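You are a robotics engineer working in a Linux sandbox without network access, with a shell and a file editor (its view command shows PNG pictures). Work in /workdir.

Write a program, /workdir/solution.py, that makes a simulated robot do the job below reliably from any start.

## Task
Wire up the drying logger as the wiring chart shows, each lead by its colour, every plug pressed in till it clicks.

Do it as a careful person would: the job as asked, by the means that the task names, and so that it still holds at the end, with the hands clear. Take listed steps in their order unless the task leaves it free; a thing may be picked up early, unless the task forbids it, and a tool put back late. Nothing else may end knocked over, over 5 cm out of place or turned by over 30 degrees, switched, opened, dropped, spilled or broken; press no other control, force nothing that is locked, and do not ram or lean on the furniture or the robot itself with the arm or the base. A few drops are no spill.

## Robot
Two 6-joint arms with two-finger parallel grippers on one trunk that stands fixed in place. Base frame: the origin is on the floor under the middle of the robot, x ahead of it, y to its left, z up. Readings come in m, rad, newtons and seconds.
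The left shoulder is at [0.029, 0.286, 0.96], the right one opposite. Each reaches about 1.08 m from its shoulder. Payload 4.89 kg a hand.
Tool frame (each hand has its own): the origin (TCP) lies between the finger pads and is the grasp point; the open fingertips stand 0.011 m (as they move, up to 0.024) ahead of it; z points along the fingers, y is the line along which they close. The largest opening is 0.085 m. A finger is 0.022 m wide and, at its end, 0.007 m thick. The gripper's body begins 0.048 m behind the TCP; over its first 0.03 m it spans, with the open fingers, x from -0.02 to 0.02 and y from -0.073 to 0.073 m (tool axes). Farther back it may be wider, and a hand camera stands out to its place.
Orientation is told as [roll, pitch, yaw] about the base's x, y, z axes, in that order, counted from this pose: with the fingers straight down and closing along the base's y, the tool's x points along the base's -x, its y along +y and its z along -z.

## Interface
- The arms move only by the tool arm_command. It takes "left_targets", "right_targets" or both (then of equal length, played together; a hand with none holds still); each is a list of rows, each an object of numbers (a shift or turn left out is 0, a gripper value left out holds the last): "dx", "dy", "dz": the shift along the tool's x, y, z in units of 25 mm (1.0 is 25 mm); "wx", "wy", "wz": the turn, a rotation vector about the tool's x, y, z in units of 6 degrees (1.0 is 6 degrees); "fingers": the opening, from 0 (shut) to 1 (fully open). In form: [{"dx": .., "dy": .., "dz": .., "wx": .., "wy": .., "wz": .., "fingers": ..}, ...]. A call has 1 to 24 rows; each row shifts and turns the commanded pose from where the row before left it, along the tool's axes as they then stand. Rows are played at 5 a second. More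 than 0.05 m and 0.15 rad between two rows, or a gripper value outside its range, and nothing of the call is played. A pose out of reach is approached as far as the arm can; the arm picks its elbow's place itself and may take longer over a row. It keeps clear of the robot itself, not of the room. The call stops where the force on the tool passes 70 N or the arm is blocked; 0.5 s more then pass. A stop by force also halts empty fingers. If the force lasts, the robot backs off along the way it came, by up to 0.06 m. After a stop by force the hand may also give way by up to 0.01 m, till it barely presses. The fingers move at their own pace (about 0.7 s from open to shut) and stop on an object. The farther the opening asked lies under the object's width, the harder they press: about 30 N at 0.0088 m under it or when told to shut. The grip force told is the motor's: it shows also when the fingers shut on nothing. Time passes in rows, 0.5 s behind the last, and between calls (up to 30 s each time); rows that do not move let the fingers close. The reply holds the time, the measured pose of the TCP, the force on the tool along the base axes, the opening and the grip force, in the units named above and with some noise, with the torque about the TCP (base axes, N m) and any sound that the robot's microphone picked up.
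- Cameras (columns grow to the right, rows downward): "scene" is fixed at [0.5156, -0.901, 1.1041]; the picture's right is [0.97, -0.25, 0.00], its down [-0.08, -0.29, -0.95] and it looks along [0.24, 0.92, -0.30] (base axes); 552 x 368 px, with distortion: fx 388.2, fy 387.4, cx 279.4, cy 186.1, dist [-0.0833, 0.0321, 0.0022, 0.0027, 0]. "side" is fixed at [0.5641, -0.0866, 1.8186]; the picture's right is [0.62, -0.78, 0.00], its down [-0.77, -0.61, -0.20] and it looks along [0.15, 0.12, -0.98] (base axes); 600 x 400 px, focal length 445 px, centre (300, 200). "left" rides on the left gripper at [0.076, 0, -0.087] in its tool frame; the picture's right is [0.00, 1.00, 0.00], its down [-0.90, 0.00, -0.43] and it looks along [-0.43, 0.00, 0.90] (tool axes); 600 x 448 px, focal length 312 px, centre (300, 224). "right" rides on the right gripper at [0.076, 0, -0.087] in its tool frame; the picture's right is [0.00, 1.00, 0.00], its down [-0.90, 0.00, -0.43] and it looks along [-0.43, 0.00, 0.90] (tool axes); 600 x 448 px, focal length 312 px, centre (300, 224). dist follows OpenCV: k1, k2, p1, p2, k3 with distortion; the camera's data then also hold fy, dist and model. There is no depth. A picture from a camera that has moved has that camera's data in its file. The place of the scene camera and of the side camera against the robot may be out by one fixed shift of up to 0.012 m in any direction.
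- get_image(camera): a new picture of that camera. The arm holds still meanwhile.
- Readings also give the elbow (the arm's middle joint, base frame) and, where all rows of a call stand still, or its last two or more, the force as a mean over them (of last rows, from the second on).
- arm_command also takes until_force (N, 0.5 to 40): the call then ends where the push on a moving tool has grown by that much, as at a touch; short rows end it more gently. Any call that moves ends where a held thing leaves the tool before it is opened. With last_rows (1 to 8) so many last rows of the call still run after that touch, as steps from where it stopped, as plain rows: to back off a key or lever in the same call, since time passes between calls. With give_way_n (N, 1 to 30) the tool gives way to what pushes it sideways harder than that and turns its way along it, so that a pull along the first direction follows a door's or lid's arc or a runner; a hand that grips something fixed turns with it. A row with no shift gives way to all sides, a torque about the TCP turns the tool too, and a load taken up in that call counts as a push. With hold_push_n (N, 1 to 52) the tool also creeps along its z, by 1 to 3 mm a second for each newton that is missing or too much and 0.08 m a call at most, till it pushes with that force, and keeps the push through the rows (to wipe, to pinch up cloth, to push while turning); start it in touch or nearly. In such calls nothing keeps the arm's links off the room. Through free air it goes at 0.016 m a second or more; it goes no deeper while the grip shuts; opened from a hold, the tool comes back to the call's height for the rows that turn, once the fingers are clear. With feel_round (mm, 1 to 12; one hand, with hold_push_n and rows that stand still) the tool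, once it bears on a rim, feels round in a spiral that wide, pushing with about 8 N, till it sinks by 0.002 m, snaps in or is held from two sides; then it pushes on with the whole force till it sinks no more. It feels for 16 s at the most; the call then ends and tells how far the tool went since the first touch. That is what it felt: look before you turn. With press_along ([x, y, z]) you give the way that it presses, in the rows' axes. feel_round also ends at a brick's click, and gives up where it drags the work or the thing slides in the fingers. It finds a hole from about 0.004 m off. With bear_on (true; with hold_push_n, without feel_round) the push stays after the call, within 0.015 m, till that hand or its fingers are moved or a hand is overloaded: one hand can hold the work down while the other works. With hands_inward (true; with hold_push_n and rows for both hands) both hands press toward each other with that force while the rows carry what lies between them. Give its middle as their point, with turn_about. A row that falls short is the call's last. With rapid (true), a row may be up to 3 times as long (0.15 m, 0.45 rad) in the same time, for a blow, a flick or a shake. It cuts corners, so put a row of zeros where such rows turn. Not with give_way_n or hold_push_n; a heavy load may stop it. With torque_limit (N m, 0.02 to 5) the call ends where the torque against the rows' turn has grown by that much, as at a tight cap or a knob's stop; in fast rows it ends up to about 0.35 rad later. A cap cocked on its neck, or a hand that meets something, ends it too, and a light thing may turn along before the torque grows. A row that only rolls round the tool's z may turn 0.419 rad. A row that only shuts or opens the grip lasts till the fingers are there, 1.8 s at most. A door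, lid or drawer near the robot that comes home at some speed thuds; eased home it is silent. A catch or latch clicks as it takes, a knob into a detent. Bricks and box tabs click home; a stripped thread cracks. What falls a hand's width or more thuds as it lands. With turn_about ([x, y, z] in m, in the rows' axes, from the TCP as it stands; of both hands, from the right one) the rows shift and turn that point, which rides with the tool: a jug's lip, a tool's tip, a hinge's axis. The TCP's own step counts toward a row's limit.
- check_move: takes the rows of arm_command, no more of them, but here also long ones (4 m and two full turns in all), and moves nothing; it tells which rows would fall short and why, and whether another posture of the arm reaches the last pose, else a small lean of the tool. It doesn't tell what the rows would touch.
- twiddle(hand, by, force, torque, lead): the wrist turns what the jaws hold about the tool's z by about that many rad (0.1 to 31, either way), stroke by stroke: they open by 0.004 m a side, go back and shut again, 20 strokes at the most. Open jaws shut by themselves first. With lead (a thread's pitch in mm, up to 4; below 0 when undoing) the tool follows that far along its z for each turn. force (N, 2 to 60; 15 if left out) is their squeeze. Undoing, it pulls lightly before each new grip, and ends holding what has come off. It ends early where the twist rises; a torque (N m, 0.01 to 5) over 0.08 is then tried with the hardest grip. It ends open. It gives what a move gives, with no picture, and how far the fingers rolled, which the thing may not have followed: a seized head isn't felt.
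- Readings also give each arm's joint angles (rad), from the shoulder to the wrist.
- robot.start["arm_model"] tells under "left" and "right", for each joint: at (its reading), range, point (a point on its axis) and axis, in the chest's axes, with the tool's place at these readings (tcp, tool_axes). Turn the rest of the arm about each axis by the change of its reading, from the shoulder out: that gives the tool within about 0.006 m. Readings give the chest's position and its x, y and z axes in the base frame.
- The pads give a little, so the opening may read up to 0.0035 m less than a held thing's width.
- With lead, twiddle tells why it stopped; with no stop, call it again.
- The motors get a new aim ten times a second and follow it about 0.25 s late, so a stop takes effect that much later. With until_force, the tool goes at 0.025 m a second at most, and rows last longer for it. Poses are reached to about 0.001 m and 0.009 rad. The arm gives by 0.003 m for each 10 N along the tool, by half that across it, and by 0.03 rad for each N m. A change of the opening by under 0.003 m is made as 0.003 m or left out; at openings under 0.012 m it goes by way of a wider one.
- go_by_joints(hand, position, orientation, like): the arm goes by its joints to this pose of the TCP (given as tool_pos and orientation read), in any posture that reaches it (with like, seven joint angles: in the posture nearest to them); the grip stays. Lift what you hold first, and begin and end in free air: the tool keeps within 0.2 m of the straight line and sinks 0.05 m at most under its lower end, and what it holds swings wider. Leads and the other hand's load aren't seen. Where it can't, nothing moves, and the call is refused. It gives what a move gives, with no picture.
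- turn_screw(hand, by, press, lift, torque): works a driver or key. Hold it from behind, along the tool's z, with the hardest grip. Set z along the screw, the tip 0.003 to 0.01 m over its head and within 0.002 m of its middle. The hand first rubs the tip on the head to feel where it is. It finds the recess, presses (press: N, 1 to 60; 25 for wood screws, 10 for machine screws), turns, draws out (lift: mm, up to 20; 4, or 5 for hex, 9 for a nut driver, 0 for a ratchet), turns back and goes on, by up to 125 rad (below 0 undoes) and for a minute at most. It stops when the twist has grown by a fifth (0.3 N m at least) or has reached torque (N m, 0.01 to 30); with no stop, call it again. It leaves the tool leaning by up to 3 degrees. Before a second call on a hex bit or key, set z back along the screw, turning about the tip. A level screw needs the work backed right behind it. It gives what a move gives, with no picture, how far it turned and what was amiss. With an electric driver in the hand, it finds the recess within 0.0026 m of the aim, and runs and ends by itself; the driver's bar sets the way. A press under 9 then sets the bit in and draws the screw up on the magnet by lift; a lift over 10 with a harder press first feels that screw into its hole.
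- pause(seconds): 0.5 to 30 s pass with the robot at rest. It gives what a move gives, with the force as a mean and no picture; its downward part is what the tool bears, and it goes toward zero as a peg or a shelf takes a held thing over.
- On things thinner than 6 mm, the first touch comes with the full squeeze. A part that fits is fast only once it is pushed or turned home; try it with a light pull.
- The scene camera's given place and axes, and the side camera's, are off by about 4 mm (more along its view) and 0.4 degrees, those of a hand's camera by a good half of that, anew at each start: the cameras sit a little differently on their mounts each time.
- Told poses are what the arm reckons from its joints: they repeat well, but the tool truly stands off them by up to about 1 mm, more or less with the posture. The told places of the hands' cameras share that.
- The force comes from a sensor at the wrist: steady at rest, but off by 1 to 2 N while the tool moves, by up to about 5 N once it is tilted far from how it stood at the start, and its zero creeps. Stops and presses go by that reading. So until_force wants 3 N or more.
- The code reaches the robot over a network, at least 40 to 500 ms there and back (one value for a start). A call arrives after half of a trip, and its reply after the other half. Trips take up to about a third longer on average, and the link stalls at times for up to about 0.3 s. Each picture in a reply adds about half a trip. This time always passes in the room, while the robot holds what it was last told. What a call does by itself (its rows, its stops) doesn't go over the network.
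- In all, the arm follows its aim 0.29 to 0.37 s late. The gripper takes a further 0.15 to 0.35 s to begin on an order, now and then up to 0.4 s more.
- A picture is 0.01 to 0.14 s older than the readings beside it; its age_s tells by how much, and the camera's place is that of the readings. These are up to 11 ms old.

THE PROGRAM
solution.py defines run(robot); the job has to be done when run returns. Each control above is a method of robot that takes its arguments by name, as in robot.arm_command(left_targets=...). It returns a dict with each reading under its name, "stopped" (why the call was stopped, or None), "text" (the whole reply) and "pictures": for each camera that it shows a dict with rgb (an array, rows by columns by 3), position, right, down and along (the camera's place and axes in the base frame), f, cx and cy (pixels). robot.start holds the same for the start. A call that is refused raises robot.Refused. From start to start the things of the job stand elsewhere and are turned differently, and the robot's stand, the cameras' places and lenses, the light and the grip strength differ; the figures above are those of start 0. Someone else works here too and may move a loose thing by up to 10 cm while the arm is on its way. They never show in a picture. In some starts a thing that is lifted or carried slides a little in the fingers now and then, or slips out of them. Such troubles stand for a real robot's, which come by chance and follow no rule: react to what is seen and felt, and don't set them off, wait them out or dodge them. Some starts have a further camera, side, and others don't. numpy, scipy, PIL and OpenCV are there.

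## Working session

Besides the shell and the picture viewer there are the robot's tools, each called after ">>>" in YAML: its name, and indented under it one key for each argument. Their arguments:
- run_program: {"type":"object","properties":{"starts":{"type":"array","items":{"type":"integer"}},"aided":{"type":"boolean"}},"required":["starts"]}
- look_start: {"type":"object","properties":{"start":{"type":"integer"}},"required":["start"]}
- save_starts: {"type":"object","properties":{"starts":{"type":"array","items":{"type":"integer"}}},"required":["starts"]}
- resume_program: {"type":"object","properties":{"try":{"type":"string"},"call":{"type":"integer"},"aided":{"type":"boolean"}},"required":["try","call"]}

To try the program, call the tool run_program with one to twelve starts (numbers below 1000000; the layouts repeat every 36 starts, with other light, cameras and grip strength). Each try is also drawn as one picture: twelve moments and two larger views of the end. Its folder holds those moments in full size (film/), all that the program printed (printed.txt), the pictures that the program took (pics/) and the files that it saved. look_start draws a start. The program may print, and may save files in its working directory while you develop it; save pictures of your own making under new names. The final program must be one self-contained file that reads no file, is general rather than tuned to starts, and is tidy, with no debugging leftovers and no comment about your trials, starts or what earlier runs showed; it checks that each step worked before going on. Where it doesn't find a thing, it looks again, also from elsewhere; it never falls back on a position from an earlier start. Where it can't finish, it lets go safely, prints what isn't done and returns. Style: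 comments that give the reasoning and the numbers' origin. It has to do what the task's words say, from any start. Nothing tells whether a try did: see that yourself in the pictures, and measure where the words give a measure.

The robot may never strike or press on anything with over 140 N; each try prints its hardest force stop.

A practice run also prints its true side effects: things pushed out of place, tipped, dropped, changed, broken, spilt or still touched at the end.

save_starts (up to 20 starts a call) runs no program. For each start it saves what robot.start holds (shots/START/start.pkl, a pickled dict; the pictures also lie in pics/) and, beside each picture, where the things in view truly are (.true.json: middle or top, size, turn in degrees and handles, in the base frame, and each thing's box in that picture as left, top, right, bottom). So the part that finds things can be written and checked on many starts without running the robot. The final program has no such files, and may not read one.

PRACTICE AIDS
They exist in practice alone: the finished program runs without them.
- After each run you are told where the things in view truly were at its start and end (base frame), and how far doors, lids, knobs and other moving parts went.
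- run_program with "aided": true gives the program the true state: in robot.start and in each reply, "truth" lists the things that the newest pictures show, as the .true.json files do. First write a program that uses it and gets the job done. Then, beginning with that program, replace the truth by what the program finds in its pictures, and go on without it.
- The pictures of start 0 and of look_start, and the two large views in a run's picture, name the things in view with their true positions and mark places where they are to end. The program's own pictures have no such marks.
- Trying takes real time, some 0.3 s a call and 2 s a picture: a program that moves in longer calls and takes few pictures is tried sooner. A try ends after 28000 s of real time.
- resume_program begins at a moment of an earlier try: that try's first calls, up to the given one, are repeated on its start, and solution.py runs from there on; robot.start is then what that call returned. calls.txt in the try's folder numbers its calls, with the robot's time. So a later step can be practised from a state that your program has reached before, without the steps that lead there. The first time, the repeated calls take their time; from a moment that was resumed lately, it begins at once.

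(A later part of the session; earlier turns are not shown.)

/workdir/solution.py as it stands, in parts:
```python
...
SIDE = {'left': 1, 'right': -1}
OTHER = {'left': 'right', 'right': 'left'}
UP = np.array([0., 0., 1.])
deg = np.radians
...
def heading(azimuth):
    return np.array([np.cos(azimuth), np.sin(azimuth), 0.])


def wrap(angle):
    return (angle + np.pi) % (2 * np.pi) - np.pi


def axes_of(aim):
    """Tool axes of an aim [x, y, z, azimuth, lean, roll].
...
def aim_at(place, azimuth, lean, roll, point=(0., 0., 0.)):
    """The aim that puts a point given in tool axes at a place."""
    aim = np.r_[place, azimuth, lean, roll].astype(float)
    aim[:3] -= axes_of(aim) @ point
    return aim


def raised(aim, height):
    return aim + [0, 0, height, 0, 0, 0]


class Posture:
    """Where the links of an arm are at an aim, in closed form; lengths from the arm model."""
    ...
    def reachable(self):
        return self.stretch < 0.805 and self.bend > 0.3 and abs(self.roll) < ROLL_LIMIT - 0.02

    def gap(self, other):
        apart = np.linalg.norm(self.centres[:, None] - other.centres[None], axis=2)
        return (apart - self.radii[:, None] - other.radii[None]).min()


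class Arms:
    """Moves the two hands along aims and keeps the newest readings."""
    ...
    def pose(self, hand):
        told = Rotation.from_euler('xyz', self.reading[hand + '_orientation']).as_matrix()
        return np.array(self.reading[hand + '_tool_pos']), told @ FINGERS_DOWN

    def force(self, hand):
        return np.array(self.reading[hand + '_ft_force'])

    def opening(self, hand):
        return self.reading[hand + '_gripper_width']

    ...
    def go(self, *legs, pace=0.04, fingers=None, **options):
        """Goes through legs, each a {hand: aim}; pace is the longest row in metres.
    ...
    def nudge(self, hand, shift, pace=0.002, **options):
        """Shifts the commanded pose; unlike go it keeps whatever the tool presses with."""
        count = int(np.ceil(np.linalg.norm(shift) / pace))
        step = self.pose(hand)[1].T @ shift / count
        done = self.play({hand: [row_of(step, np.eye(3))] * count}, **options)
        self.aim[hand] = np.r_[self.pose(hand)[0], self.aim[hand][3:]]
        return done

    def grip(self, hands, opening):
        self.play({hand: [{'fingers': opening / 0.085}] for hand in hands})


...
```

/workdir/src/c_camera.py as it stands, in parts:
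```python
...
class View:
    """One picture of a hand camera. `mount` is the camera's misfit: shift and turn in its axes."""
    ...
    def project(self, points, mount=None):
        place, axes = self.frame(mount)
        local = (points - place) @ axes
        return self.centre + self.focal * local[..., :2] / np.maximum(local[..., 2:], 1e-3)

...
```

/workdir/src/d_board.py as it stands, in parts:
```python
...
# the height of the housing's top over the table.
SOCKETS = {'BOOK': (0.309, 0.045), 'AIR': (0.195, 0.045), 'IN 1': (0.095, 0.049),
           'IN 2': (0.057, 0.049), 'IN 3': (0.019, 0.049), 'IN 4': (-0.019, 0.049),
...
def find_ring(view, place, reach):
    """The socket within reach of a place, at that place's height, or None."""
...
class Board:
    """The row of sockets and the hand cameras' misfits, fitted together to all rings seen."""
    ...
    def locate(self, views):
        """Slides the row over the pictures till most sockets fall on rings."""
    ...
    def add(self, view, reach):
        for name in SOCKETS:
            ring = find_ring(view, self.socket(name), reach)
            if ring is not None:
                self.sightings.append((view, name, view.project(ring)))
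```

```bash
cd /workdir; python3 - <<'EOF'
s=open('src/d_board.py').read()
s=s.replace("0.309, 0.045","0.31, 0.046").replace("0.045)","0.046)").replace("0.049)","0.05)").replace("0.047]","0.048]")
s+='''
    def fit(self):
        """Priors: a hand camera sits about 2 mm and 0.25 degrees off its told place."""
        prior = np.tile([0.002] * 3 + [0.004] * 3, 2)

        def misfit(x):
            mounts = dict(zip(SIDE, x[4:].reshape(2, 6)))
            errors = [view.project(self.socket(name, x[:4]), mounts[view.hand]) - pixel
                      for view, name, pixel in self.sightings]
            return np.r_[np.ravel(errors) / 0.4, x[4:] / prior]

        start = np.r_[self.pose, self.mount['left'], self.mount['right']]
        x = least_squares(misfit, start, loss='soft_l1', x_scale=0.001).x
        self.pose = x[:4]
        self.mount['left'][:], self.mount['right'][:] = x[4:].reshape(2, 6)

    @property
    def table(self):
        return self.pose[2]
'''
open('src/d_board.py','w').write(s)
EOF
cat > src/g_job.py <<'EOF'

# ---------------------------------------------------------------- the job

CHART = {'green': ('BOOK', 'IN 1'), 'blue': ('AIR', 'IN 4'), 'white': ('IN 3', 'DRIP'),
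         'yellow': ('OUT 1', 'FAN'), 'red': ('OUT 2', 'ALARM')}
LEAN = deg(45)
CORNER = np.array([-0.011, 0., 0.0235])
FINGERTIP = np.array([0., 0., 0.0235])
GRIP_BACK = 0.007
AXIS_HEIGHT = 0.0056
TIP = 0.028
PICK_OPENING = 0.024
SAFE = 0.2


class Plug:
    def __init__(self, colour, centre, azimuth):
        self.colour, self.centre, self.azimuth = colour, np.array(centre), azimuth

    def __repr__(self):
        return f'{self.colour}{np.round(self.centre, 4)}@{np.degrees(self.azimuth):.0f}'


class Job:
    def __init__(self, robot):
        self.robot, self.arms, self.board = robot, Arms(robot), Board()
        self.held = {}
        self.touch_error = {hand: 0. for hand in SIDE}

    def look(self, hand):
        self.reply = self.robot.get_image(camera=hand)
        return View(hand, self.reply['pictures'][hand], self.arms.pose(hand), self.board.mount[hand])

    def mirrored(self, x, y, z, azimuth, lean, roll):
        return {hand: np.array([x, y * s, z, deg(azimuth) * s, deg(lean), deg(roll) * s]) for hand, s in SIDE.items()}

    def survey(self):
        views = []
        for aim in [(0.73, 0.22, 1.05, 0, 0, 0), (0.83, 0.28, 0.93, 0, 0, 0), (0.80, 0.13, 0.93, -20, 25, 0),
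                    (0.80, 0.16, 0.87, 0, 45, 0)]:
            self.arms.go(self.mirrored(*aim))
            views += [self.look(hand) for hand in SIDE]
        self.arms.go(self.mirrored(0.76, 0.2, 0.95, 0, 45, 0), self.mirrored(0.76, 0.2, 0.95, 5, 45, 180),
                     self.mirrored(0.80, 0.14, 0.85, 0, 45, 180), fingers=PICK_OPENING)
        views += [self.look(hand) for hand in SIDE]
        self.board.locate(views[:4])
        for view in views:
            self.board.add(view, 0.009)
        self.board.fit()
        log('board', self.board.pose, self.board.mount)

    def fits_room(self, posture):
        x, y, z = (posture.centres[1:] - self.board.pose[:3]).T
        r = posture.radii[1:]
        beside = (x + r > -0.42) & (np.abs(y + 0.022) + r > 0.58)
        table = (x + r > -0.3) & (z - r < 0.002)
        modules = (x + r > 0.03) & (z - r < 0.12)
        return posture.reachable() and not (beside | table | modules).any()

    def can(self, hand, *aims):
        return all(self.fits_room(Posture(hand, aim)) for aim in aims)

    def slant_grip(self, hand, plug, slack=6):
        corner = np.r_[plug.centre[:2], self.board.table] - GRIP_BACK * heading(plug.azimuth)
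        for off in sorted(range(-slack, slack + 1, 2), key=abs):
            aim = aim_at(corner, plug.azimuth + deg(off), LEAN, np.pi * SIDE[hand], CORNER)
            if self.can(hand, aim, raised(aim, 0.07)):
                return aim
        return None

    def top_grip(self, hand, plug, goal=None):
        """Aims that take the plug from straight above where it lies and at its goal."""
        best = None
        for flip in (-2, -1, 0, 1, 2):
            aims = []
            for p in (plug, goal or plug):
                yaw = plug.azimuth + wrap(p.azimuth - plug.azimuth) + flip * np.pi
                aims.append(aim_at(np.r_[p.centre[:2], self.board.table + 0.002], 0, 0, -yaw, FINGERTIP))
            if all(self.can(hand, aim, raised(aim, 0.07)) for aim in aims):
                cost = abs(aims[0][5]) + abs(aims[1][5])
                if best is None or cost < best[0]:
                    best = cost, aims
        return best and best[1]

    def parking(self, hand):
        s = SIDE[hand]
        return np.array([0.52, 0.42 * s, 1.08, deg(20) * s, deg(20), deg(120) * s])

    def travel(self, goals, **options):
        arms = self.arms
        height = self.board.table + SAFE
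        up = {h: np.r_[arms.aim[h][:2], max(arms.aim[h][2], height), arms.aim[h][3:]] for h in goals}
        over = {h: np.r_[aim[:2], max(aim[2], height), aim[3:]] for h, aim in goals.items()}
        if not arms.go(up, over, goals, **options):
            log('travel stopped', arms.reading['stopped'])

    def park(self, hand):
        if np.abs(self.arms.aim[hand] - self.parking(hand)).max() > 1e-6:
            self.travel({hand: self.parking(hand)})

    def shift(self, hand, plug, goal):
        arms = self.arms
        take, put = self.top_grip(hand, plug, goal)
        log('shift', hand, plug, '->', goal)
        self.travel({hand: raised(take, 0.05)}, fingers=PICK_OPENING)
        arms.go({hand: raised(take, 0.015)})
        arms.go({hand: take}, pace=0.005, until_force=6)
        arms.grip([hand], 0)
        log('  width', arms.opening(hand))
        arms.go({hand: raised(take, 0.02)}, {hand: raised(put, 0.02)}, pace=0.02)
        arms.go({hand: put}, pace=0.005, until_force=6)
        arms.grip([hand], PICK_OPENING)
        arms.go({hand: raised(put, 0.06)}, pace=0.02)

    def staging_place(self, mover, taker, plug, partner):
        options = []
        for dx, dy, az in itertools.product(np.arange(-0.08, 0.05, 0.02), np.arange(-0.2, 0.21, 0.02), range(-40, 41, 10)):
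            centre = plug.centre + [dx, dy, 0]
            cost = np.hypot(dx, dy) / 0.1 + abs(wrap(deg(az) - plug.azimuth)) / deg(30)
            if not -0.2 < centre[0] - self.board.pose[0] < -0.08:
                continue
            if partner is not None and not 0.05 < (centre - partner)[1] * SIDE[taker] < 0.22:
                continue
            options.append((cost, Plug(plug.colour, centre, deg(az))))
        for _, goal in sorted(options, key=lambda o: o[0]):
            if all(self.slant_grip(taker, Plug(goal.colour, goal.centre, goal.azimuth + deg(d)), 0) is not None
                   for d in (-10, 10)) and self.top_grip(mover, plug, goal):
                return goal
        return None

    def pick(self, hand, plug):
        arms = self.arms
        aim = self.slant_grip(hand, plug)
        self.travel({hand: raised(aim, 0.05)}, fingers=PICK_OPENING)
        plug = self.sight(hand, plug)
        aim = self.slant_grip(hand, plug)
        if aim is None:
            return False
        arms.go({hand: raised(aim, 0.015)})
        arms.go({hand: raised(aim, 0.003)}, pace=0.006)
        touched = not arms.nudge(hand, [0, 0, -0.008], pace=0.001, until_force=3)
        place, axes = arms.pose(hand)
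        floor = (place + axes @ CORNER)[2]
        log('pick', hand, plug, touched, 'floor', floor - self.board.table, arms.force(hand))
        arms.go({hand: raised(aim, floor - self.board.table + 0.0006)})
        arms.grip([hand], 0)
        place, axes = arms.pose(hand)
        way = axes.T @ heading(plug.azimuth) * [1, 0, 1]
        centre = axes.T @ (np.r_[plug.centre[:2], floor + AXIS_HEIGHT] - place) * [1, 0, 1]
        self.held[hand] = centre + TIP * way / np.linalg.norm(way)
        log('  width', arms.opening(hand), arms.reading[hand + '_grip_force'], 'tip', self.held[hand])
        arms.go({hand: raised(aim, 0.025)}, pace=0.012)
        return True

    def make_room(self, hand, plug):
        """Moves the hand that holds a plug just so far aside that the other gets at its plug."""
        arms, other, s = self.arms, OTHER[hand], SIDE[hand]
        aims = [self.slant_grip(other, plug)]
        if aims[0] is None:
            aims = [self.slant_grip(other, Plug(plug.colour, plug.centre, deg(az)), 0) for az in range(-40, 41, 10)]
            aims = [min((a for a in aims if a is not None), key=lambda a: abs(a[3] - plug.azimuth), default=None)]
            aims += (self.top_grip(other, plug) or [])[:1]
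        postures = [Posture(other, raised(a, h)) for a in aims if a is not None for h in (0, 0.06, 0.12, 0.18)]
        now = arms.aim[hand]
        centre = now[:3] + axes_of(now) @ CORNER
        options = []
        for dx, dy, az, roll in itertools.product((-0.04, 0, 0.04), np.arange(0, 0.25, 0.02), range(-45, 46, 15), (180, 160, 140)):
            place = np.r_[centre[:2] + [dx, dy * s], self.board.table + 0.035]
            if np.linalg.norm(place - plug.centre) < 0.24 and place[0] < self.board.pose[0] - 0.07:
                cost = np.hypot(dx, dy) / 0.1 + abs(deg(az) - now[3]) / deg(60) + (180 - roll) / 60
                options.append((cost, aim_at(place, deg(az), LEAN, deg(roll) * s, CORNER)))
        for _, aim in sorted(options, key=lambda o: o[0]):
            posture = Posture(hand, aim)
            if self.fits_room(posture) and all(posture.gap(p) > 0.025 for p in postures):
                log('make room', hand, aim - now)
                arms.go({hand: aim}, pace=0.015)
                return True
        log('no room')
        return False

    def take_both(self, colour):
        pair = dict(zip(SIDE, sorted(self.plugs_of(colour), key=lambda p: -p.centre[1])))
        middle = np.mean([p.centre[1] for p in pair.values()])
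        first = 'right' if middle > 0 else 'left'
        second = OTHER[first]
        if self.slant_grip(first, pair[first]) is None and self.slant_grip(second, pair[second]) is not None and abs(middle) < 0.08:
            first, second = second, first
        log('lead', pair, 'first', first)
        for _ in range(4):
            if self.slant_grip(first, pair[first]) is None:
                mover = 'left' if pair[first].centre[1] > 0 else 'right'
                self.park(OTHER[mover])
                self.shift(mover, pair[first], self.staging_place(mover, first, pair[first], pair[second].centre))
                pair = {h: self.sight(mover, p, True, h) for h, p in pair.items()}
                log('  now', pair)
                continue
            self.park(second)
            if self.pick(first, pair[first]):
                break
        plug = pair[second]
        for _ in range(4):
            self.make_room(first, plug)
            plug = self.sight(first, plug)
            log('  other', plug)
            if self.slant_grip(second, plug) is None:
                self.make_room(first, plug)
                held = self.arms.aim[first][:3]
                self.shift(second, plug, self.staging_place(second, second, plug, held))
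                plug = self.sight(second, plug)
                log('  now', plug)
                continue
            self.make_room(first, plug)
            if self.pick(second, plug):
                break

    def over(self, hand, name, height, lean=LEAN):
        return aim_at(self.board.socket(name) + height * UP, deg(-10) * SIDE[hand], lean, 0, self.held[hand])

    def carry(self, colour):
        arms, board = self.arms, self.board
        names = dict(zip(SIDE, CHART[colour]))
        height = board.table + 0.2
        up = {h: np.r_[arms.aim[h][:2], height, arms.aim[h][3:]] for h in SIDE}
        middle = np.mean([board.socket(n)[1] for n in names.values()])
        ready = {h: np.array([board.pose[0] - 0.12, middle + 0.12 * s, height, 0, LEAN, deg(140) * s]) for h, s in SIDE.items()}
        rolled = {h: np.array([board.pose[0] - 0.1, middle + 0.14 * s, height, deg(-10) * s, LEAN, 0]) for h, s in SIDE.items()}
        arms.go(up, ready, pace=0.025); self.show('ready')
        arms.go(rolled, pace=0.025); self.show('rolled')
        arms.go({h: self.over(h, n, 0.08) for h, n in names.items()}, pace=0.025)
        self.seen = {}
        for h, n in names.items():
            ring = find_ring(self.look(h), board.socket(n), 0.005)
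            log('ring', h, n, None if ring is None else (ring - board.socket(n)) * 1000)
            self.seen[h] = board.socket(n) if ring is None else ring
        arms.go({h: self.over(h, n, 0.012) for h, n in names.items()}, pace=0.025); self.show('over')

    def tip(self, hand):
        place, axes = self.arms.pose(hand)
        return place + axes @ self.held[hand]

    def insert(self, hand, name):
        arms = self.arms
        socket = self.seen[hand]
        for off in (0, 0.002, -0.002, 0.004, -0.004):
            aim = aim_at(socket + 0.003 * UP + off * heading(deg(-10) * SIDE[hand]), deg(-10) * SIDE[hand], LEAN, 0, self.held[hand])
            arms.go({hand: aim}, pace=0.005)
            self.look(hand)
            log('  at', (self.tip(hand) - socket) * 1000, self.true_tip(hand))
            arms.nudge(hand, [0, 0, -0.012], pace=0.001, until_force=3)
            depth = (socket - self.tip(hand))[2]
            log('  peck', off, (self.tip(hand) - socket) * 1000, arms.force(hand))
            if depth > 0.002:
                break
        else:
            return False
        for push in (8, 8, 8, 8, 8, 8):
            arms.nudge(hand, [0, 0, -0.02], pace=0.002, until_force=push)
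            log('  push', (self.tip(hand) - socket) * 1000, arms.force(hand), arms.reading.get('heard'))
            if 'snap' in str(arms.reading.get('heard')):
                break
        for _ in range(3):
            if arms.force(hand)[2] < 3:
                break
            arms.nudge(hand, [0, 0, 0.0004 * (arms.force(hand)[2] - 1)])
            log('  unload', (self.tip(hand) - socket) * 1000, arms.force(hand))
        return True

    def release(self):
        arms = self.arms
        arms.grip(SIDE, PICK_OPENING)
        back = {h: np.r_[arms.aim[h][:3] - 0.06 * axes_of(arms.aim[h])[:, 2], arms.aim[h][3:]] for h in SIDE}
        arms.go(back, pace=0.012); self.show('back')
        arms.go({h: aim + [-0.08, 0, 0.1, 0, 0, 0] for h, aim in back.items()}, pace=0.025); self.show('done')
        self.held = {}

    def wire(self, colour):
        self.take_both(colour); self.show('held')
        self.carry(colour)
        for hand, name in zip(SIDE, CHART[colour]):
            log('insert', hand, name, self.insert(hand, name))
        self.release()

EOF
cat > dev/aided.py <<'EOF'
import pickle, traceback
np.set_printoptions(precision=4, suppress=True, linewidth=200)
_LOG = open('log.txt', 'w')
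def log(*a): print(*a, file=_LOG, flush=True)
def truth_plugs(reply, colour):
    return [t for t in reply.get('truth', []) if t['name'] == colour + ' plug']
def as_plug(t): return Plug(t['name'][:-5], np.array(t['centre']) - 0.002 * heading(deg(t['yaw'] + 90)), wrap(deg(t['yaw'] + 90)))
class Aided(Job):
    def plugs_of(self, colour):
        self.reply = self.robot.get_image(camera='scene')
        return [as_plug(t) for t in truth_plugs(self.reply, colour)]
    def sight(self, hand, plug, by_side=False, side=None):
        self.look(hand)
        ts = [t for t in truth_plugs(self.reply, plug.colour) if t['centre'][2] < 0.762]
        log('   truth', [(t['centre'], t['yaw'] + 90, t['tilt']) for t in truth_plugs(self.reply, plug.colour)])
        ps = [as_plug(t) for t in ts]
        if by_side: return max(ps, key=lambda p: p.centre[1] * SIDE[side])
        return min(ps, key=lambda p: np.linalg.norm(p.centre - plug.centre))
    def true_tip(self, hand):
        ts = [t for t in self.reply['truth'] if 'plug' in t['name']]
        t = min(ts, key=lambda t: np.linalg.norm(t['centre'] - self.tip(hand) - 0.026 * UP))
        return np.round((t['centre'] - self.tip(hand) - 0.026 * UP) * 1000, 1), t['tilt']
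    def show(self, name):
        self.n = getattr(self, 'n', 0) + 1
        r = self.robot.get_image(camera='side')
        cv2.imwrite(f's{self.n:02d}_{name}.png', r['pictures']['side']['rgb'][..., ::-1])
def run(robot):
    j = Aided(robot)
    try:
        j.survey()
        for c in ORDER: j.wire(c)
        j.travel({h: j.parking(h) for h in SIDE}); j.show('end')
    except Exception:
        log(traceback.format_exc())
ORDER = ['white', 'green', 'red', 'blue', 'yellow']
EOF
cat src/*.py dev/aided.py > solution.py
```

```text
(no output)
```

>>> run_program:
  starts: [4]
  aided: true

```text
start 4: the program ran to its end; ended at 481 s after 340 calls; force stops 0; side effects: none; picture: runs/009_start4/film.png
truly, at the start (base frame, m): green lead middle [0.64, 0.182, 0.743]; green plug middle [0.757, 0.169, 0.746], turned -110.0 degrees; green plug middle [0.738, 0.116, 0.746], turned -110.0 degrees; blue lead middle [0.681, 0.327, 0.743]; blue plug middle [0.79, 0.371, 0.746], turned -82.0 degrees; blue plug middle [0.798, 0.316, 0.746], turned -82.0 degrees; white lead middle [0.683, -0.013, 0.743]; white plug middle [0.798, -0.037, 0.746], turned -115.0 degrees; white plug middle [0.774, -0.088, 0.746], turned -115.0 degrees; yellow lead middle [0.695, -0.364, 0.743]; yellow plug middle [0.808, -0.329, 0.746], turned -87.0 degrees; yellow plug middle [0.811, -0.385, 0.746], turned -87.0 degrees; red lead middle [0.7, -0.194, 0.743]; red plug middle [0.818, -0.192, 0.746], turned -103.0 degrees; red plug middle [0.806, -0.247, 0.746], turned -103.0 degrees
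truly, at the end (base frame, m): green lead middle [0.858, 0.216, 0.763]; green plug middle [0.921, 0.345, 0.792], turned -2.0 degrees; green plug middle [0.91, 0.089, 0.796], turned 172.0 degrees; blue lead middle [0.863, 0.106, 0.802]; blue plug middle [0.885, 0.215, 0.803], turned 85.0 degrees; blue plug middle [0.885, 0.001, 0.807], turned 101.0 degrees; white lead middle [0.852, -0.057, 0.791]; white plug middle [0.917, 0.062, 0.795], turned -4.0 degrees; white plug middle [0.885, -0.16, 0.803], turned 103.0 degrees; yellow lead middle [0.857, -0.147, 0.806]; yellow plug middle [0.885, -0.037, 0.806], turned 84.0 degrees; yellow plug middle [0.885, -0.255, 0.802], turned 101.0 degrees; red lead middle [0.865, -0.212, 0.814]; red plug middle [0.885, -0.075, 0.807], turned 83.0 degrees; red plug middle [0.885, -0.35, 0.798], turned 101.0 degrees
```

```bash
cd /workdir; d=$(ls -d runs/* | tail -1); cut -c1-200 $d/log.txt | grep -v "^   truth" | head -120
```

```text
board [ 0.8849  0.0198  0.7397 -0.0015] {'left': array([-0.0004,  0.0002,  0.003 , -0.0004,  0.0033,  0.0034]), 'right': array([-0.0018,  0.0034,  0.0025, -0.0019, -0.0053,  0.0016])}
lead {'left': white[ 0.7962 -0.0362  0.746 ]@-25, 'right': white[ 0.7722 -0.0872  0.746 ]@-25} first right
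pick right white[ 0.7722 -0.0872  0.746 ]@-25 True floor 0.00039929059654575383 [ 1.6 -0.6  1.2]
  width 0.0129 35.5 tip [0.0172 0.     0.0451]
make room right [-0.0408 -0.0637  0.01    0.4363  0.      0.    ]
  other white[ 0.796  -0.0389  0.747 ]@-3
make room right [ 0.   -0.02  0.    0.    0.    0.  ]
pick left white[ 0.795  -0.0391  0.747 ]@3 True floor 0.0009199715318338741 [1.6 0.9 1.7]
  width 0.0129 35.7 tip [0.0172 0.     0.0446]
ring left IN 3 [ 0.0218 -0.2656  0.    ]
ring right DRIP [0.0494 0.4527 0.    ]
  at [-0.6975 -0.0095  2.1092] (array([-0.2,  0.4, -0.8]), 1)
  peck 0 [-0.2667 -0.4858 -0.7714] [2.7 1.8 1.1]
  at [1.7025 0.3903 3.7353] (array([-0.6,  1. , -1.5]), 1)
  peck 0.002 [0.9869 0.0024 0.1354] [1.6 1.  1. ]
  at [-1.4063  0.341   3.7091] (array([-0.5,  1.1, -2.4]), 0)
  peck -0.002 [-1.1063  0.241   0.9091] [3.  1.9 1.3]
  at [ 3.7937 -0.059   2.5091] (array([-0.7,  0.5, -2.2]), 0)
  peck 0.004 [3.6937 0.041  1.1091] [2.8 2.  0.8]
  at [-3.6063  0.541   3.3091] (array([-0.3,  0.9, -2. ]), 0)
  peck -0.004 [-3.4063  0.441   1.0091] [2.8 0.9 1.4]
insert left IN 3 False
  at [0.6605 0.327  3.1706] (array([-0.3,  0.4,  0.1]), 0)
  peck 0 [ 0.7605 -0.173  -4.2294] [ 2.2 -1.7 -1. ]
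  push [ 0.7437 -0.1382 -8.7897] [ 1.7 -1.2  0.3] None
  push [ 0.8208 -0.1683 -8.9497] [ 2.  -0.4 -0.3] None
  push [ 0.7208 -0.2683 -9.0497] [ 3.2  0.3 -1. ] None
  push [ 0.7996 -0.209  -9.0095] [ 2.8  0.2 -0.5] None
  push [ 0.799  -0.204  -9.1094] [ 2.   0.  -0.6] None
  push [ 0.766  -0.2662 -9.0896] [ 2.6 -0.2 -0.3] None
insert right DRIP True
lead {'left': green[0.7551 0.1697 0.746 ]@-20, 'right': green[0.7361 0.1167 0.746 ]@-20} first right
pick right green[0.7361 0.1167 0.746 ]@-20 True floor 0.0003374118490736544 [ 1.5 -0.7  0.6]
  width 0.0129 36.1 tip [0.0177 0.     0.0447]
make room right [-0.0405 -0.083   0.01    0.3491  0.      0.    ]
  other green[0.755  0.1668 0.747 ]@5
make room right [ 0.   -0.02  0.    0.    0.    0.  ]
pick left green[0.754  0.1656 0.747 ]@11 True floor 0.0007167217993707675 [1.3 1.3 1.7]
  width 0.0129 36.1 tip [0.0177 0.     0.0451]
ring left BOOK [ 0.0712 -0.1334  0.    ]
ring right IN 1 [-0.4076  0.3755  0.    ]
  at [0.4838 0.2075 3.549 ] (array([-0.9,  1.1, -2.3]), 1)
  peck 0 [ 0.1838 -0.1925  0.149 ] [1.8 1.2 0.9]
  at [1.4292 0.7524 3.1298] (array([-0.8,  0.5, -1.8]), 1)
  peck 0.002 [1.2132 0.4637 1.1298] [2.3 1.1 0.6]
  at [-1.5513 -0.164   3.3046] (array([-0.8,  0.4, -2. ]), 1)
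  peck -0.002 [-1.3794 -0.2679  0.4438] [2.7 1.1 1.2]
  at [ 3.7838 -0.5925  3.549 ] (array([-0.2,  0.9, -2.3]), 0)
  peck 0.004 [ 3.6275 -0.5     1.2683] [2.5 1.8 1.7]
  at [-3.2591  1.4209  3.2876] (array([-0.1,  0.9, -2. ]), 0)
  peck -0.004 [-3.2591  1.3209  1.5876] [2.4 1.3 1.6]
insert left BOOK False
  at [-0.3759 -0.005   3.5111] (array([-0.2, -0.2, -0.2]), 0)
  peck 0 [ 0.0676 -0.0976 -1.7698] [ 1.8 -0.5  0.2]
  at [1.8811 0.0328 3.1733] (array([-0.5, -0.3,  0.1]), 0)
  peck 0.002 [ 1.5748  0.1704 -1.9267] [ 1.  -0.9 -0.9]
  at [-2.4324 -0.0976  3.3302] (array([-0.2, -0.1, -0.1]), 0)
  peck -0.002 [-2.2172 -0.6858 -0.5701] [ 0.9 -1.  -0.2]
  at [4.4241 1.195  3.1111] (array([-1. , -0.4,  0.2]), 0)
  peck 0.004 [ 4.4676  1.0024 -0.5698] [ 1.5  0.  -1.1]
  at [-3.4252 -0.3296  2.9733] (array([-1.2,  0.1,  0.3]), 0)
  peck -0.004 [-3.3818 -0.2215 -0.8077] [ 1.5 -0.4 -0.2]
insert right IN 1 False
lead {'left': red[ 0.8161 -0.1916  0.746 ]@-13, 'right': red[ 0.8041 -0.2466  0.746 ]@-13} first left
pick left red[ 0.8161 -0.1916  0.746 ]@-13 True floor 0.0009724350679169991 [2.6 1.5 0.9]
  width 0.0129 35.8 tip [0.0177 0.     0.0446]
make room left [ 0.0001  0.0803  0.01   -0.0349  0.      0.    ]
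  other red[ 0.8042 -0.2452  0.747 ]@-23
make room left [0.   0.04 0.   0.   0.   0.  ]
pick right red[ 0.8043 -0.2439  0.747 ]@-34 True floor 0.00025483292509753674 [ 1.5 -0.7  1.5]
  width 0.0129 35.7 tip [0.0173 0.     0.0444]
ring left OUT 2 [ 0.3444 -0.2685  0.    ]
ring right ALARM [0.2551 0.3641 0.    ]
  at [-0.2488  0.1987  2.8125] (array([0.2, 1.2, 0.5]), 1)
  peck 0 [ 0.1379 -0.2167 -2.4496] [3.1 0.6 1.8]
  push [ 0.2135 -0.8136 -9.4317] [3.1 0.9 0.9] None
  push [ 0.152  -0.7538 -9.4697] [2.9 1.3 0.7] None
  push [ 0.152  -0.7538 -9.4697] [2.3 1.6 1.8] None
  push [ 0.1375 -0.6755 -9.5317] [3.  1.5 1.1] None
  push [ 0.1601 -0.75   -9.531 ] [2.7 2.  2.2] None
  push [ 0.1177 -0.7284 -9.5935] [3.5 1.3 1.7] None
insert left OUT 2 True
  at [ 0.2981 -0.4487  3.4946] (array([-0.9,  0.2, -0.2]), 0)
  peck 0 [ 0.7488 -0.0632 -2.3894] [ 3.4 -0.2 -1.4]
  push [  1.1112  -0.3378 -10.2481] [ 2.4 -0.5 -1.5] None
  push [  1.1968  -0.2221 -11.3094] [ 3.3 -0.3 -4.1] None
  push [  1.1131  -0.285  -12.4871] [ 2.8 -0.3 -2.3] None
  push [  1.1427  -0.3335 -12.7899] [ 1.7 -0.9 -1.9] None
  push [  1.0183  -0.251  -14.0258] [ 3.4 -0.6 -4.1] snap
insert right ALARM True
lead {'left': blue[0.788  0.3707 0.746 ]@8, 'right': blue[0.796  0.3157 0.746 ]@8} first right
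shift left blue[0.796  0.3157 0.746 ]@8 -> blue[0.776  0.2957 0.746 ]@10
  width 0.0129
  now {'left': blue[0.788  0.3707 0.746 ]@8, 'right': blue[0.776  0.2957 0.747 ]@10}
pick right blue[0.776  0.2957 0.747 ]@10 True floor 0.00028138490179940856 [ 1.7 -0.5  0.7]
  width 0.0129 35.8 tip [0.0173 0.     0.0452]
make room right [ 0.0002 -0.0608  0.01    0.0873  0.      0.    ]
  other blue[0.7881 0.3693 0.747 ]@19
make room right [ 0.   -0.02  0.    0.    0.    0.  ]
pick left blue[0.7872 0.3692 0.747 ]@24 True floor 0.0008723934673959821 [1.5 1.5 1.8]
  width 0.0129 35.6 tip [0.0171 0.     0.0452]
ring left AIR [ 0.1635 -0.3355  0.    ]
ring right IN 4 [-0.5232  0.4364  0.    ]
  at [ 0.18   -0.7413  2.6785] (array([-0.5,  1.2, -0.4]), 1)
  peck 0 [ 0.18   -0.2413 -3.4215] [3.2 1.5 1.3]
  push [ 0.2828 -0.2674 -7.0821] [ 1.8  1.4 -3.5] None
  push [ 0.2658 -0.3023 -8.0421] [2.9 1.5 0.7] None
  push [ 0.2525 -0.3175 -8.102 ] [3.6 1.7 1.3] None
  push [ 0.1658 -0.3023 -8.3421] [3.3 1.5 1.3] None
  push [ 0.1658 -0.3023 -8.3421] [3.9 1.6 1.7] None
  push [ 0.1658 -0.3023 -8.4421] [4.4 1.1 1.1] None
insert left AIR True
  at [ 0.2168 -0.1736  3.1584] (array([-0.5, -0.1,  0.1]), 1)
  peck 0 [ 0.5168 -0.0736 -1.9416] [ 2.2 -0.7 -0.3]
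  at [1.333  0.7457 2.6989] (array([-0.6, -0. ,  0.6]), 1)
  peck 0.002 [ 1.3543 -0.1195 -3.7411] [ 1.3 -1.4 -2.1]
  push [ 1.2164 -0.0751 -9.0824] [ 2.4 -0.8 -1.8] None
  push [ 1.2127  0.022  -9.1423] [ 1.5 -0.9 -1.7] None
  push [ 1.2514 -0.0176 -9.2623] [ 2.2 -0.6 -0.4] None
  push [ 1.1539 -0.0919 -9.4227] [ 3.1 -0.9 -0.2] None
```

```bash
cd /workdir && ls && wc -l src/*.py dev/*.py && cat src/a_head.py src/b_motion.py
```

```text
dev
pics
runs
shots
solution.py
src
start0
v
   13 src/a_head.py
  154 src/b_motion.py
   55 src/c_camera.py
   91 src/d_board.py
  282 src/g_job.py
   35 dev/aided.py
   99 dev/base.py
    5 dev/crop.py
   16 dev/e1.py
   32 dev/e2.py
   20 dev/e3.py
   23 dev/e4.py
   10 dev/k1.py
   28 dev/m1.py
   46 dev/m2.py
   10 dev/m3.py
   14 dev/sheet.py
   17 dev/survey.py
   19 dev/t_board.py
    7 dev/t_kin.py
  976 total
import itertools

import cv2
import numpy as np
from scipy import ndimage
from scipy.optimize import least_squares
from scipy.spatial.transform import Rotation

SIDE = {'left': 1, 'right': -1}
OTHER = {'left': 'right', 'right': 'left'}
UP = np.array([0., 0., 1.])
deg = np.radians


# ---------------------------------------------------------------- arms

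FINGERS_DOWN = np.diag([-1., 1., -1.])
CAMERA_IN_TOOL = np.array([0.076, 0., -0.087])
ROLL_LIMIT = 3.054  # the last joint's range, from the arm model


def turn(axis, angle):
    return Rotation.from_rotvec(np.multiply(axis, angle)).as_matrix()


def heading(azimuth):
    return np.array([np.cos(azimuth), np.sin(azimuth), 0.])


def wrap(angle):
    return (angle + np.pi) % (2 * np.pi) - np.pi


def axes_of(aim):
    """Tool axes of an aim [x, y, z, azimuth, lean, roll].

    The fingers lean from straight down toward the azimuth. At roll 0 the camera rides under the
    leaning hand, at roll +-pi on top of it. Aims are interpolated number by number, so the sign
    of the roll decides which way round the wrist goes.
    """
    azimuth, lean, roll = aim[3:]
    return turn(UP, azimuth) @ turn([0, -1, 0], lean) @ FINGERS_DOWN @ turn(UP, roll)


def aim_at(place, azimuth, lean, roll, point=(0., 0., 0.)):
    """The aim that puts a point given in tool axes at a place."""
    aim = np.r_[place, azimuth, lean, roll].astype(float)
    aim[:3] -= axes_of(aim) @ point
    return aim


def raised(aim, height):
    return aim + [0, 0, height, 0, 0, 0]


class Posture:
    """Where the links of an arm are at an aim, in closed form; lengths from the arm model."""

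    def __init__(self, hand, aim):
        mirror = np.array([1., SIDE[hand], 1.])
        aim = aim * np.r_[mirror, SIDE[hand], 1, SIDE[hand]]  # the right arm mirrors the left
        tcp, (x, y, z) = aim[:3], axes_of(aim).T
        shoulder = np.array([0.06, 0.42, 0.96])
        wrist = tcp - 0.242 * z
        dx, dy = (wrist - shoulder)[:2]
        plane = np.arctan2(dy, dx) + np.arcsin(0.134 / np.hypot(dx, dy))
        outward = heading(plane + np.pi / 2)
        link = np.cross(z, outward)
        self.bend = np.linalg.norm(link)  # 0 at the wrist's singularity
        link /= self.bend
        unrolled = axes_of(aim * [1, 1, 1, 1, 1, 0])[:, 1]
        self.roll = np.arctan2(-unrolled @ link, unrolled @ np.cross(link, z)) - aim[5]
        knuckle = wrist - 0.1 * link
        forearm = knuckle + 0.127 * outward
        self.stretch = np.linalg.norm(forearm - shoulder)
        way = (forearm - shoulder) / self.stretch
        along = min(0.425, (0.425 ** 2 - 0.392 ** 2 + self.stretch ** 2) / (2 * self.stretch))
        elbow = shoulder + along * way + np.sqrt(0.425 ** 2 - along ** 2) * np.cross(way, outward)
        # Balls that cover the hand (opened a third) and the arm; radii estimated from pictures.
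        balls = [(tcp + 0.004 * z, 0.03), (tcp - 0.05 * z, 0.05), (tcp - 0.1 * z, 0.05),
                 (tcp + 0.085 * x - 0.098 * z, 0.034), (tcp + 0.05 * x - 0.11 * z, 0.025),
                 (tcp - 0.15 * z, 0.045), (tcp - 0.2 * z, 0.045), (wrist - 0.015 * z, 0.058),
                 (wrist - 0.05 * link, 0.048), (knuckle - 0.015 * link, 0.058),
                 (knuckle + 0.06 * outward, 0.048), (forearm - 0.015 * outward, 0.058)]
        balls += [(forearm + k * (elbow - forearm), 0.055) for k in np.linspace(0.15, 1, 6)]
        self.centres = np.array([centre for centre, _ in balls]) * mirror
        self.radii = np.array([radius for _, radius in balls])

    def reachable(self):
        return self.stretch < 0.805 and self.bend > 0.3 and abs(self.roll) < ROLL_LIMIT - 0.02

    def gap(self, other):
        apart = np.linalg.norm(self.centres[:, None] - other.centres[None], axis=2)
        return (apart - self.radii[:, None] - other.radii[None]).min()


class Arms:
    """Moves the two hands along aims and keeps the newest readings."""

    def __init__(self, robot):
        self.robot = robot
        self.reading = robot.start
        self.aim = {}
        for hand in SIDE:
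            place, axes = self.pose(hand)
            roll, lean, azimuth = 0., 0., np.arctan2(-axes[0, 1], axes[1, 1])
            self.aim[hand] = np.r_[place, azimuth, lean, roll]

    def pose(self, hand):
        told = Rotation.from_euler('xyz', self.reading[hand + '_orientation']).as_matrix()
        return np.array(self.reading[hand + '_tool_pos']), told @ FINGERS_DOWN

    def force(self, hand):
        return np.array(self.reading[hand + '_ft_force'])

    def opening(self, hand):
        return self.reading[hand + '_gripper_width']

    def play(self, rows, **options):
        """Plays {hand: rows}; tells whether all rows ran."""
        count = len(next(iter(rows.values())))
        for first in range(0, count, 24):
            part = {hand + '_targets': r[first:first + 24] for hand, r in rows.items()}
            self.reading = self.robot.arm_command(**part, **options)
            if self.reading['stopped']:
                return False
        return True

    def go(self, *legs, pace=0.04, fingers=None, **options):
        """Goes through legs, each a {hand: aim}; pace is the longest row in metres.

        The rows start from the measured pose, which takes out what earlier moves left over.
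        """
        hands = [hand for hand in SIDE if any(hand in leg for leg in legs)]
        poses = {hand: self.pose(hand) for hand in hands}
        rows = {hand: [] for hand in hands}
        for leg in legs:
            change = {hand: leg.get(hand, self.aim[hand]) - self.aim[hand] for hand in hands}
            count = int(np.ceil(max(max(np.linalg.norm(c[:3]) / pace, np.abs(c[3:]).sum() / 0.13, 1)
                                    for c in change.values())))
            for hand, step in itertools.product(hands, range(1, count + 1)):
                aim = self.aim[hand] + change[hand] * step / count
                place, axes = poses[hand]
                poses[hand] = aim[:3], axes_of(aim)
                rows[hand].append(row_of(axes.T @ (aim[:3] - place), axes.T @ poses[hand][1], fingers))
            self.aim.update(leg)
        return self.play(rows, **options)

    def nudge(self, hand, shift, pace=0.002, **options):
        """Shifts the commanded pose; unlike go it keeps whatever the tool presses with."""
        count = int(np.ceil(np.linalg.norm(shift) / pace))
        step = self.pose(hand)[1].T @ shift / count
        done = self.play({hand: [row_of(step, np.eye(3))] * count}, **options)
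        self.aim[hand] = np.r_[self.pose(hand)[0], self.aim[hand][3:]]
        return done

    def grip(self, hands, opening):
        self.play({hand: [{'fingers': opening / 0.085}] for hand in hands})


def row_of(shift, rotation, opening=None):
    spin = np.degrees(Rotation.from_matrix(rotation).as_rotvec()) / 6
    row = dict(zip(('dx', 'dy', 'dz', 'wx', 'wy', 'wz'), map(float, np.r_[shift / 0.025, spin])))
    if opening is not None:
        row['fingers'] = opening / 0.085
    return row
```

```bash
cd /workdir && cat src/c_camera.py src/d_board.py
```

```text
# ---------------------------------------------------------------- pictures

class View:
    """One picture of a hand camera. `mount` is the camera's misfit: shift and turn in its axes."""

    def __init__(self, hand, picture, pose, mount):
        self.hand, self.pose, self.mount = hand, pose, mount
        self.rgb = picture['rgb'].astype(np.float32)
        self.told_place = np.array(picture['position'])
        self.told_axes = np.c_[picture['right'], picture['down'], picture['along']]
        self.focal, self.centre = picture['f'], np.array([picture['cx'], picture['cy']]) - 0.5

    def frame(self, mount=None):
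        mount = self.mount if mount is None else mount
        return self.told_place + self.told_axes @ mount[:3], self.told_axes @ turn(mount[3:], 1)

    def project(self, points, mount=None):
        place, axes = self.frame(mount)
        local = (points - place) @ axes
        return self.centre + self.focal * local[..., :2] / np.maximum(local[..., 2:], 1e-3)

    def ray(self, pixel):
        way = self.frame()[1] @ np.r_[(pixel - self.centre) / self.focal, 1]
        return way / np.linalg.norm(way)

    def sample(self, points, image=None):
        """The picture's values at a grid of points in space, and where they are in view."""
        pixels = self.project(points).astype(np.float32)
        image = self.rgb if image is None else image
        values = cv2.remap(image, pixels[..., 0], pixels[..., 1], cv2.INTER_LINEAR,
                           borderMode=cv2.BORDER_REPLICATE)
        inside = ((pixels > 1) & (pixels < np.array(image.shape[1::-1]) - 2)).all(axis=-1)
        return values, inside


def grid(origin, rows, columns, down=(1., 0., 0.), across=(0., 1., 0.)):
    return (np.asarray(origin) + np.multiply.outer(rows, down)[:, None]
            + np.multiply.outer(columns, across)[None])


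def span(half, step):
    return np.arange(-round(half / step), round(half / step) + 1) * step


def peak(scores):
    """Row and column of the highest score, to a fraction of a cell, and that score."""
    cell = np.array(np.unravel_index(scores.argmax(), scores.shape))
    fine = cell.astype(float)
    for axis, step in enumerate(np.eye(2, dtype=int)):
        if 0 < cell[axis] < scores.shape[axis] - 1:
            before, at, after = (scores[tuple(cell + k * step)] for k in (-1, 0, 1))
            fine[axis] += 0.5 * (before - after) / min(before - 2 * at + after, -1e-9)
    return fine, scores.max()


# ---------------------------------------------------------------- the board

# The labelled sockets, measured on the board: metres to the left of the logger's middle, and
# the height of the housing's top over the table.
SOCKETS = {'BOOK': (0.31, 0.046), 'AIR': (0.195, 0.046), 'IN 1': (0.095, 0.05),
           'IN 2': (0.057, 0.05), 'IN 3': (0.019, 0.05), 'IN 4': (-0.019, 0.05),
           'OUT 1': (-0.057, 0.05), 'OUT 2': (-0.095, 0.05), 'DRIP': (-0.18, 0.046),
           'FAN': (-0.275, 0.046), 'ALARM': (-0.37, 0.046)}
TABLE_GUESS = 0.74


def ring_scores(view, points, step):
    """How much each grid point looks like a socket: a 4 mm hole in a brighter 10 mm ring."""
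    grey, inside = view.sample(points, view.rgb.mean(axis=2))
    radius = np.hypot(*np.meshgrid(span(0.004, step), span(0.004, step)))
    disc = (radius <= 0.0038).astype(np.float32)
    ring = np.clip((radius - 0.0012) / 0.0014, 0, 1).astype(np.float32)
    ring = (ring - np.average(ring, weights=disc)) * disc
    grey -= grey.mean()
    spread = cv2.filter2D(grey ** 2, -1, disc) - cv2.filter2D(grey, -1, disc) ** 2 / disc.sum()
    # The added 3 grey levels keep mere grain from scoring.
    scores = cv2.filter2D(grey, -1, ring / np.linalg.norm(ring)) / np.sqrt(spread + 9 * disc.sum())
    return scores * cv2.erode(inside.astype(np.uint8), disc.astype(np.uint8), borderValue=0)


def find_ring(view, place, reach):
    """The socket within reach of a place, at that place's height, or None."""
    way = place - view.frame()[0]
    if way[2] > -0.28 * np.linalg.norm(way):  # too flat a view to show a ring
        return None
    step = 0.00025
    offsets = span(reach + 0.004, step)
    cell, score = peak(ring_scores(view, grid(place, offsets, offsets), step))
    shift = offsets[0] + cell * step
    return place + np.r_[shift, 0] if score > 0.88 and np.abs(shift).max() < reach - step else None


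class Board:
    """The row of sockets and the hand cameras' misfits, fitted together to all rings seen."""

    def __init__(self):
        self.pose = None  # x, y of the logger's middle socket line, table height, turn
        self.mount = {hand: np.zeros(6) for hand in SIDE}
        self.sightings = []

    def socket(self, name, pose=None):
        pose = self.pose if pose is None else pose
        left, height = SOCKETS[name]
        return pose[:3] + left * heading(pose[3] + np.pi / 2) + height * UP

    def locate(self, views):
        """Slides the row over the pictures till most sockets fall on rings."""
        step, xs, ys = 0.001, np.arange(0.72, 1.04, 0.001), np.arange(-0.62, 0.62, 0.001)
        points = grid([0, 0, TABLE_GUESS + 0.048], xs, ys)
        rings = np.max([ring_scores(view, points, step) for view in views], axis=0)
        # Widened by the cameras' error, so that both hands' pictures agree.
        rings = cv2.GaussianBlur(cv2.dilate(np.clip(rings - 0.6, 0, 1), np.ones((7, 7))), (0, 0), 1.5)
        best = 0
        for angle in deg(np.arange(-15, 15.1, 0.4)):
            total = sum(np.roll(rings, -np.round(left * heading(angle + np.pi / 2)[:2] / step).astype(int), (0, 1))
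                        for left, _ in SOCKETS.values())
            cell, score = peak(total)
            if score > best:
                best, self.pose = score, np.r_[[xs[0], ys[0]] + cell * step, TABLE_GUESS, angle]
        return best

    def add(self, view, reach):
        for name in SOCKETS:
            ring = find_ring(view, self.socket(name), reach)
            if ring is not None:
                self.sightings.append((view, name, view.project(ring)))

    def fit(self):
        """Priors: a hand camera sits about 2 mm and 0.25 degrees off its told place."""
        prior = np.tile([0.002] * 3 + [0.004] * 3, 2)

        def misfit(x):
            mounts = dict(zip(SIDE, x[4:].reshape(2, 6)))
            errors = [view.project(self.socket(name, x[:4]), mounts[view.hand]) - pixel
                      for view, name, pixel in self.sightings]
            return np.r_[np.ravel(errors) / 0.4, x[4:] / prior]

        start = np.r_[self.pose, self.mount['left'], self.mount['right']]
        x = least_squares(misfit, start, loss='soft_l1', x_scale=0.001).x
        self.pose = x[:4]
        self.mount['left'][:], self.mount['right'][:] = x[4:].reshape(2, 6)

    @property
    def table(self):
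        return self.pose[2]
```

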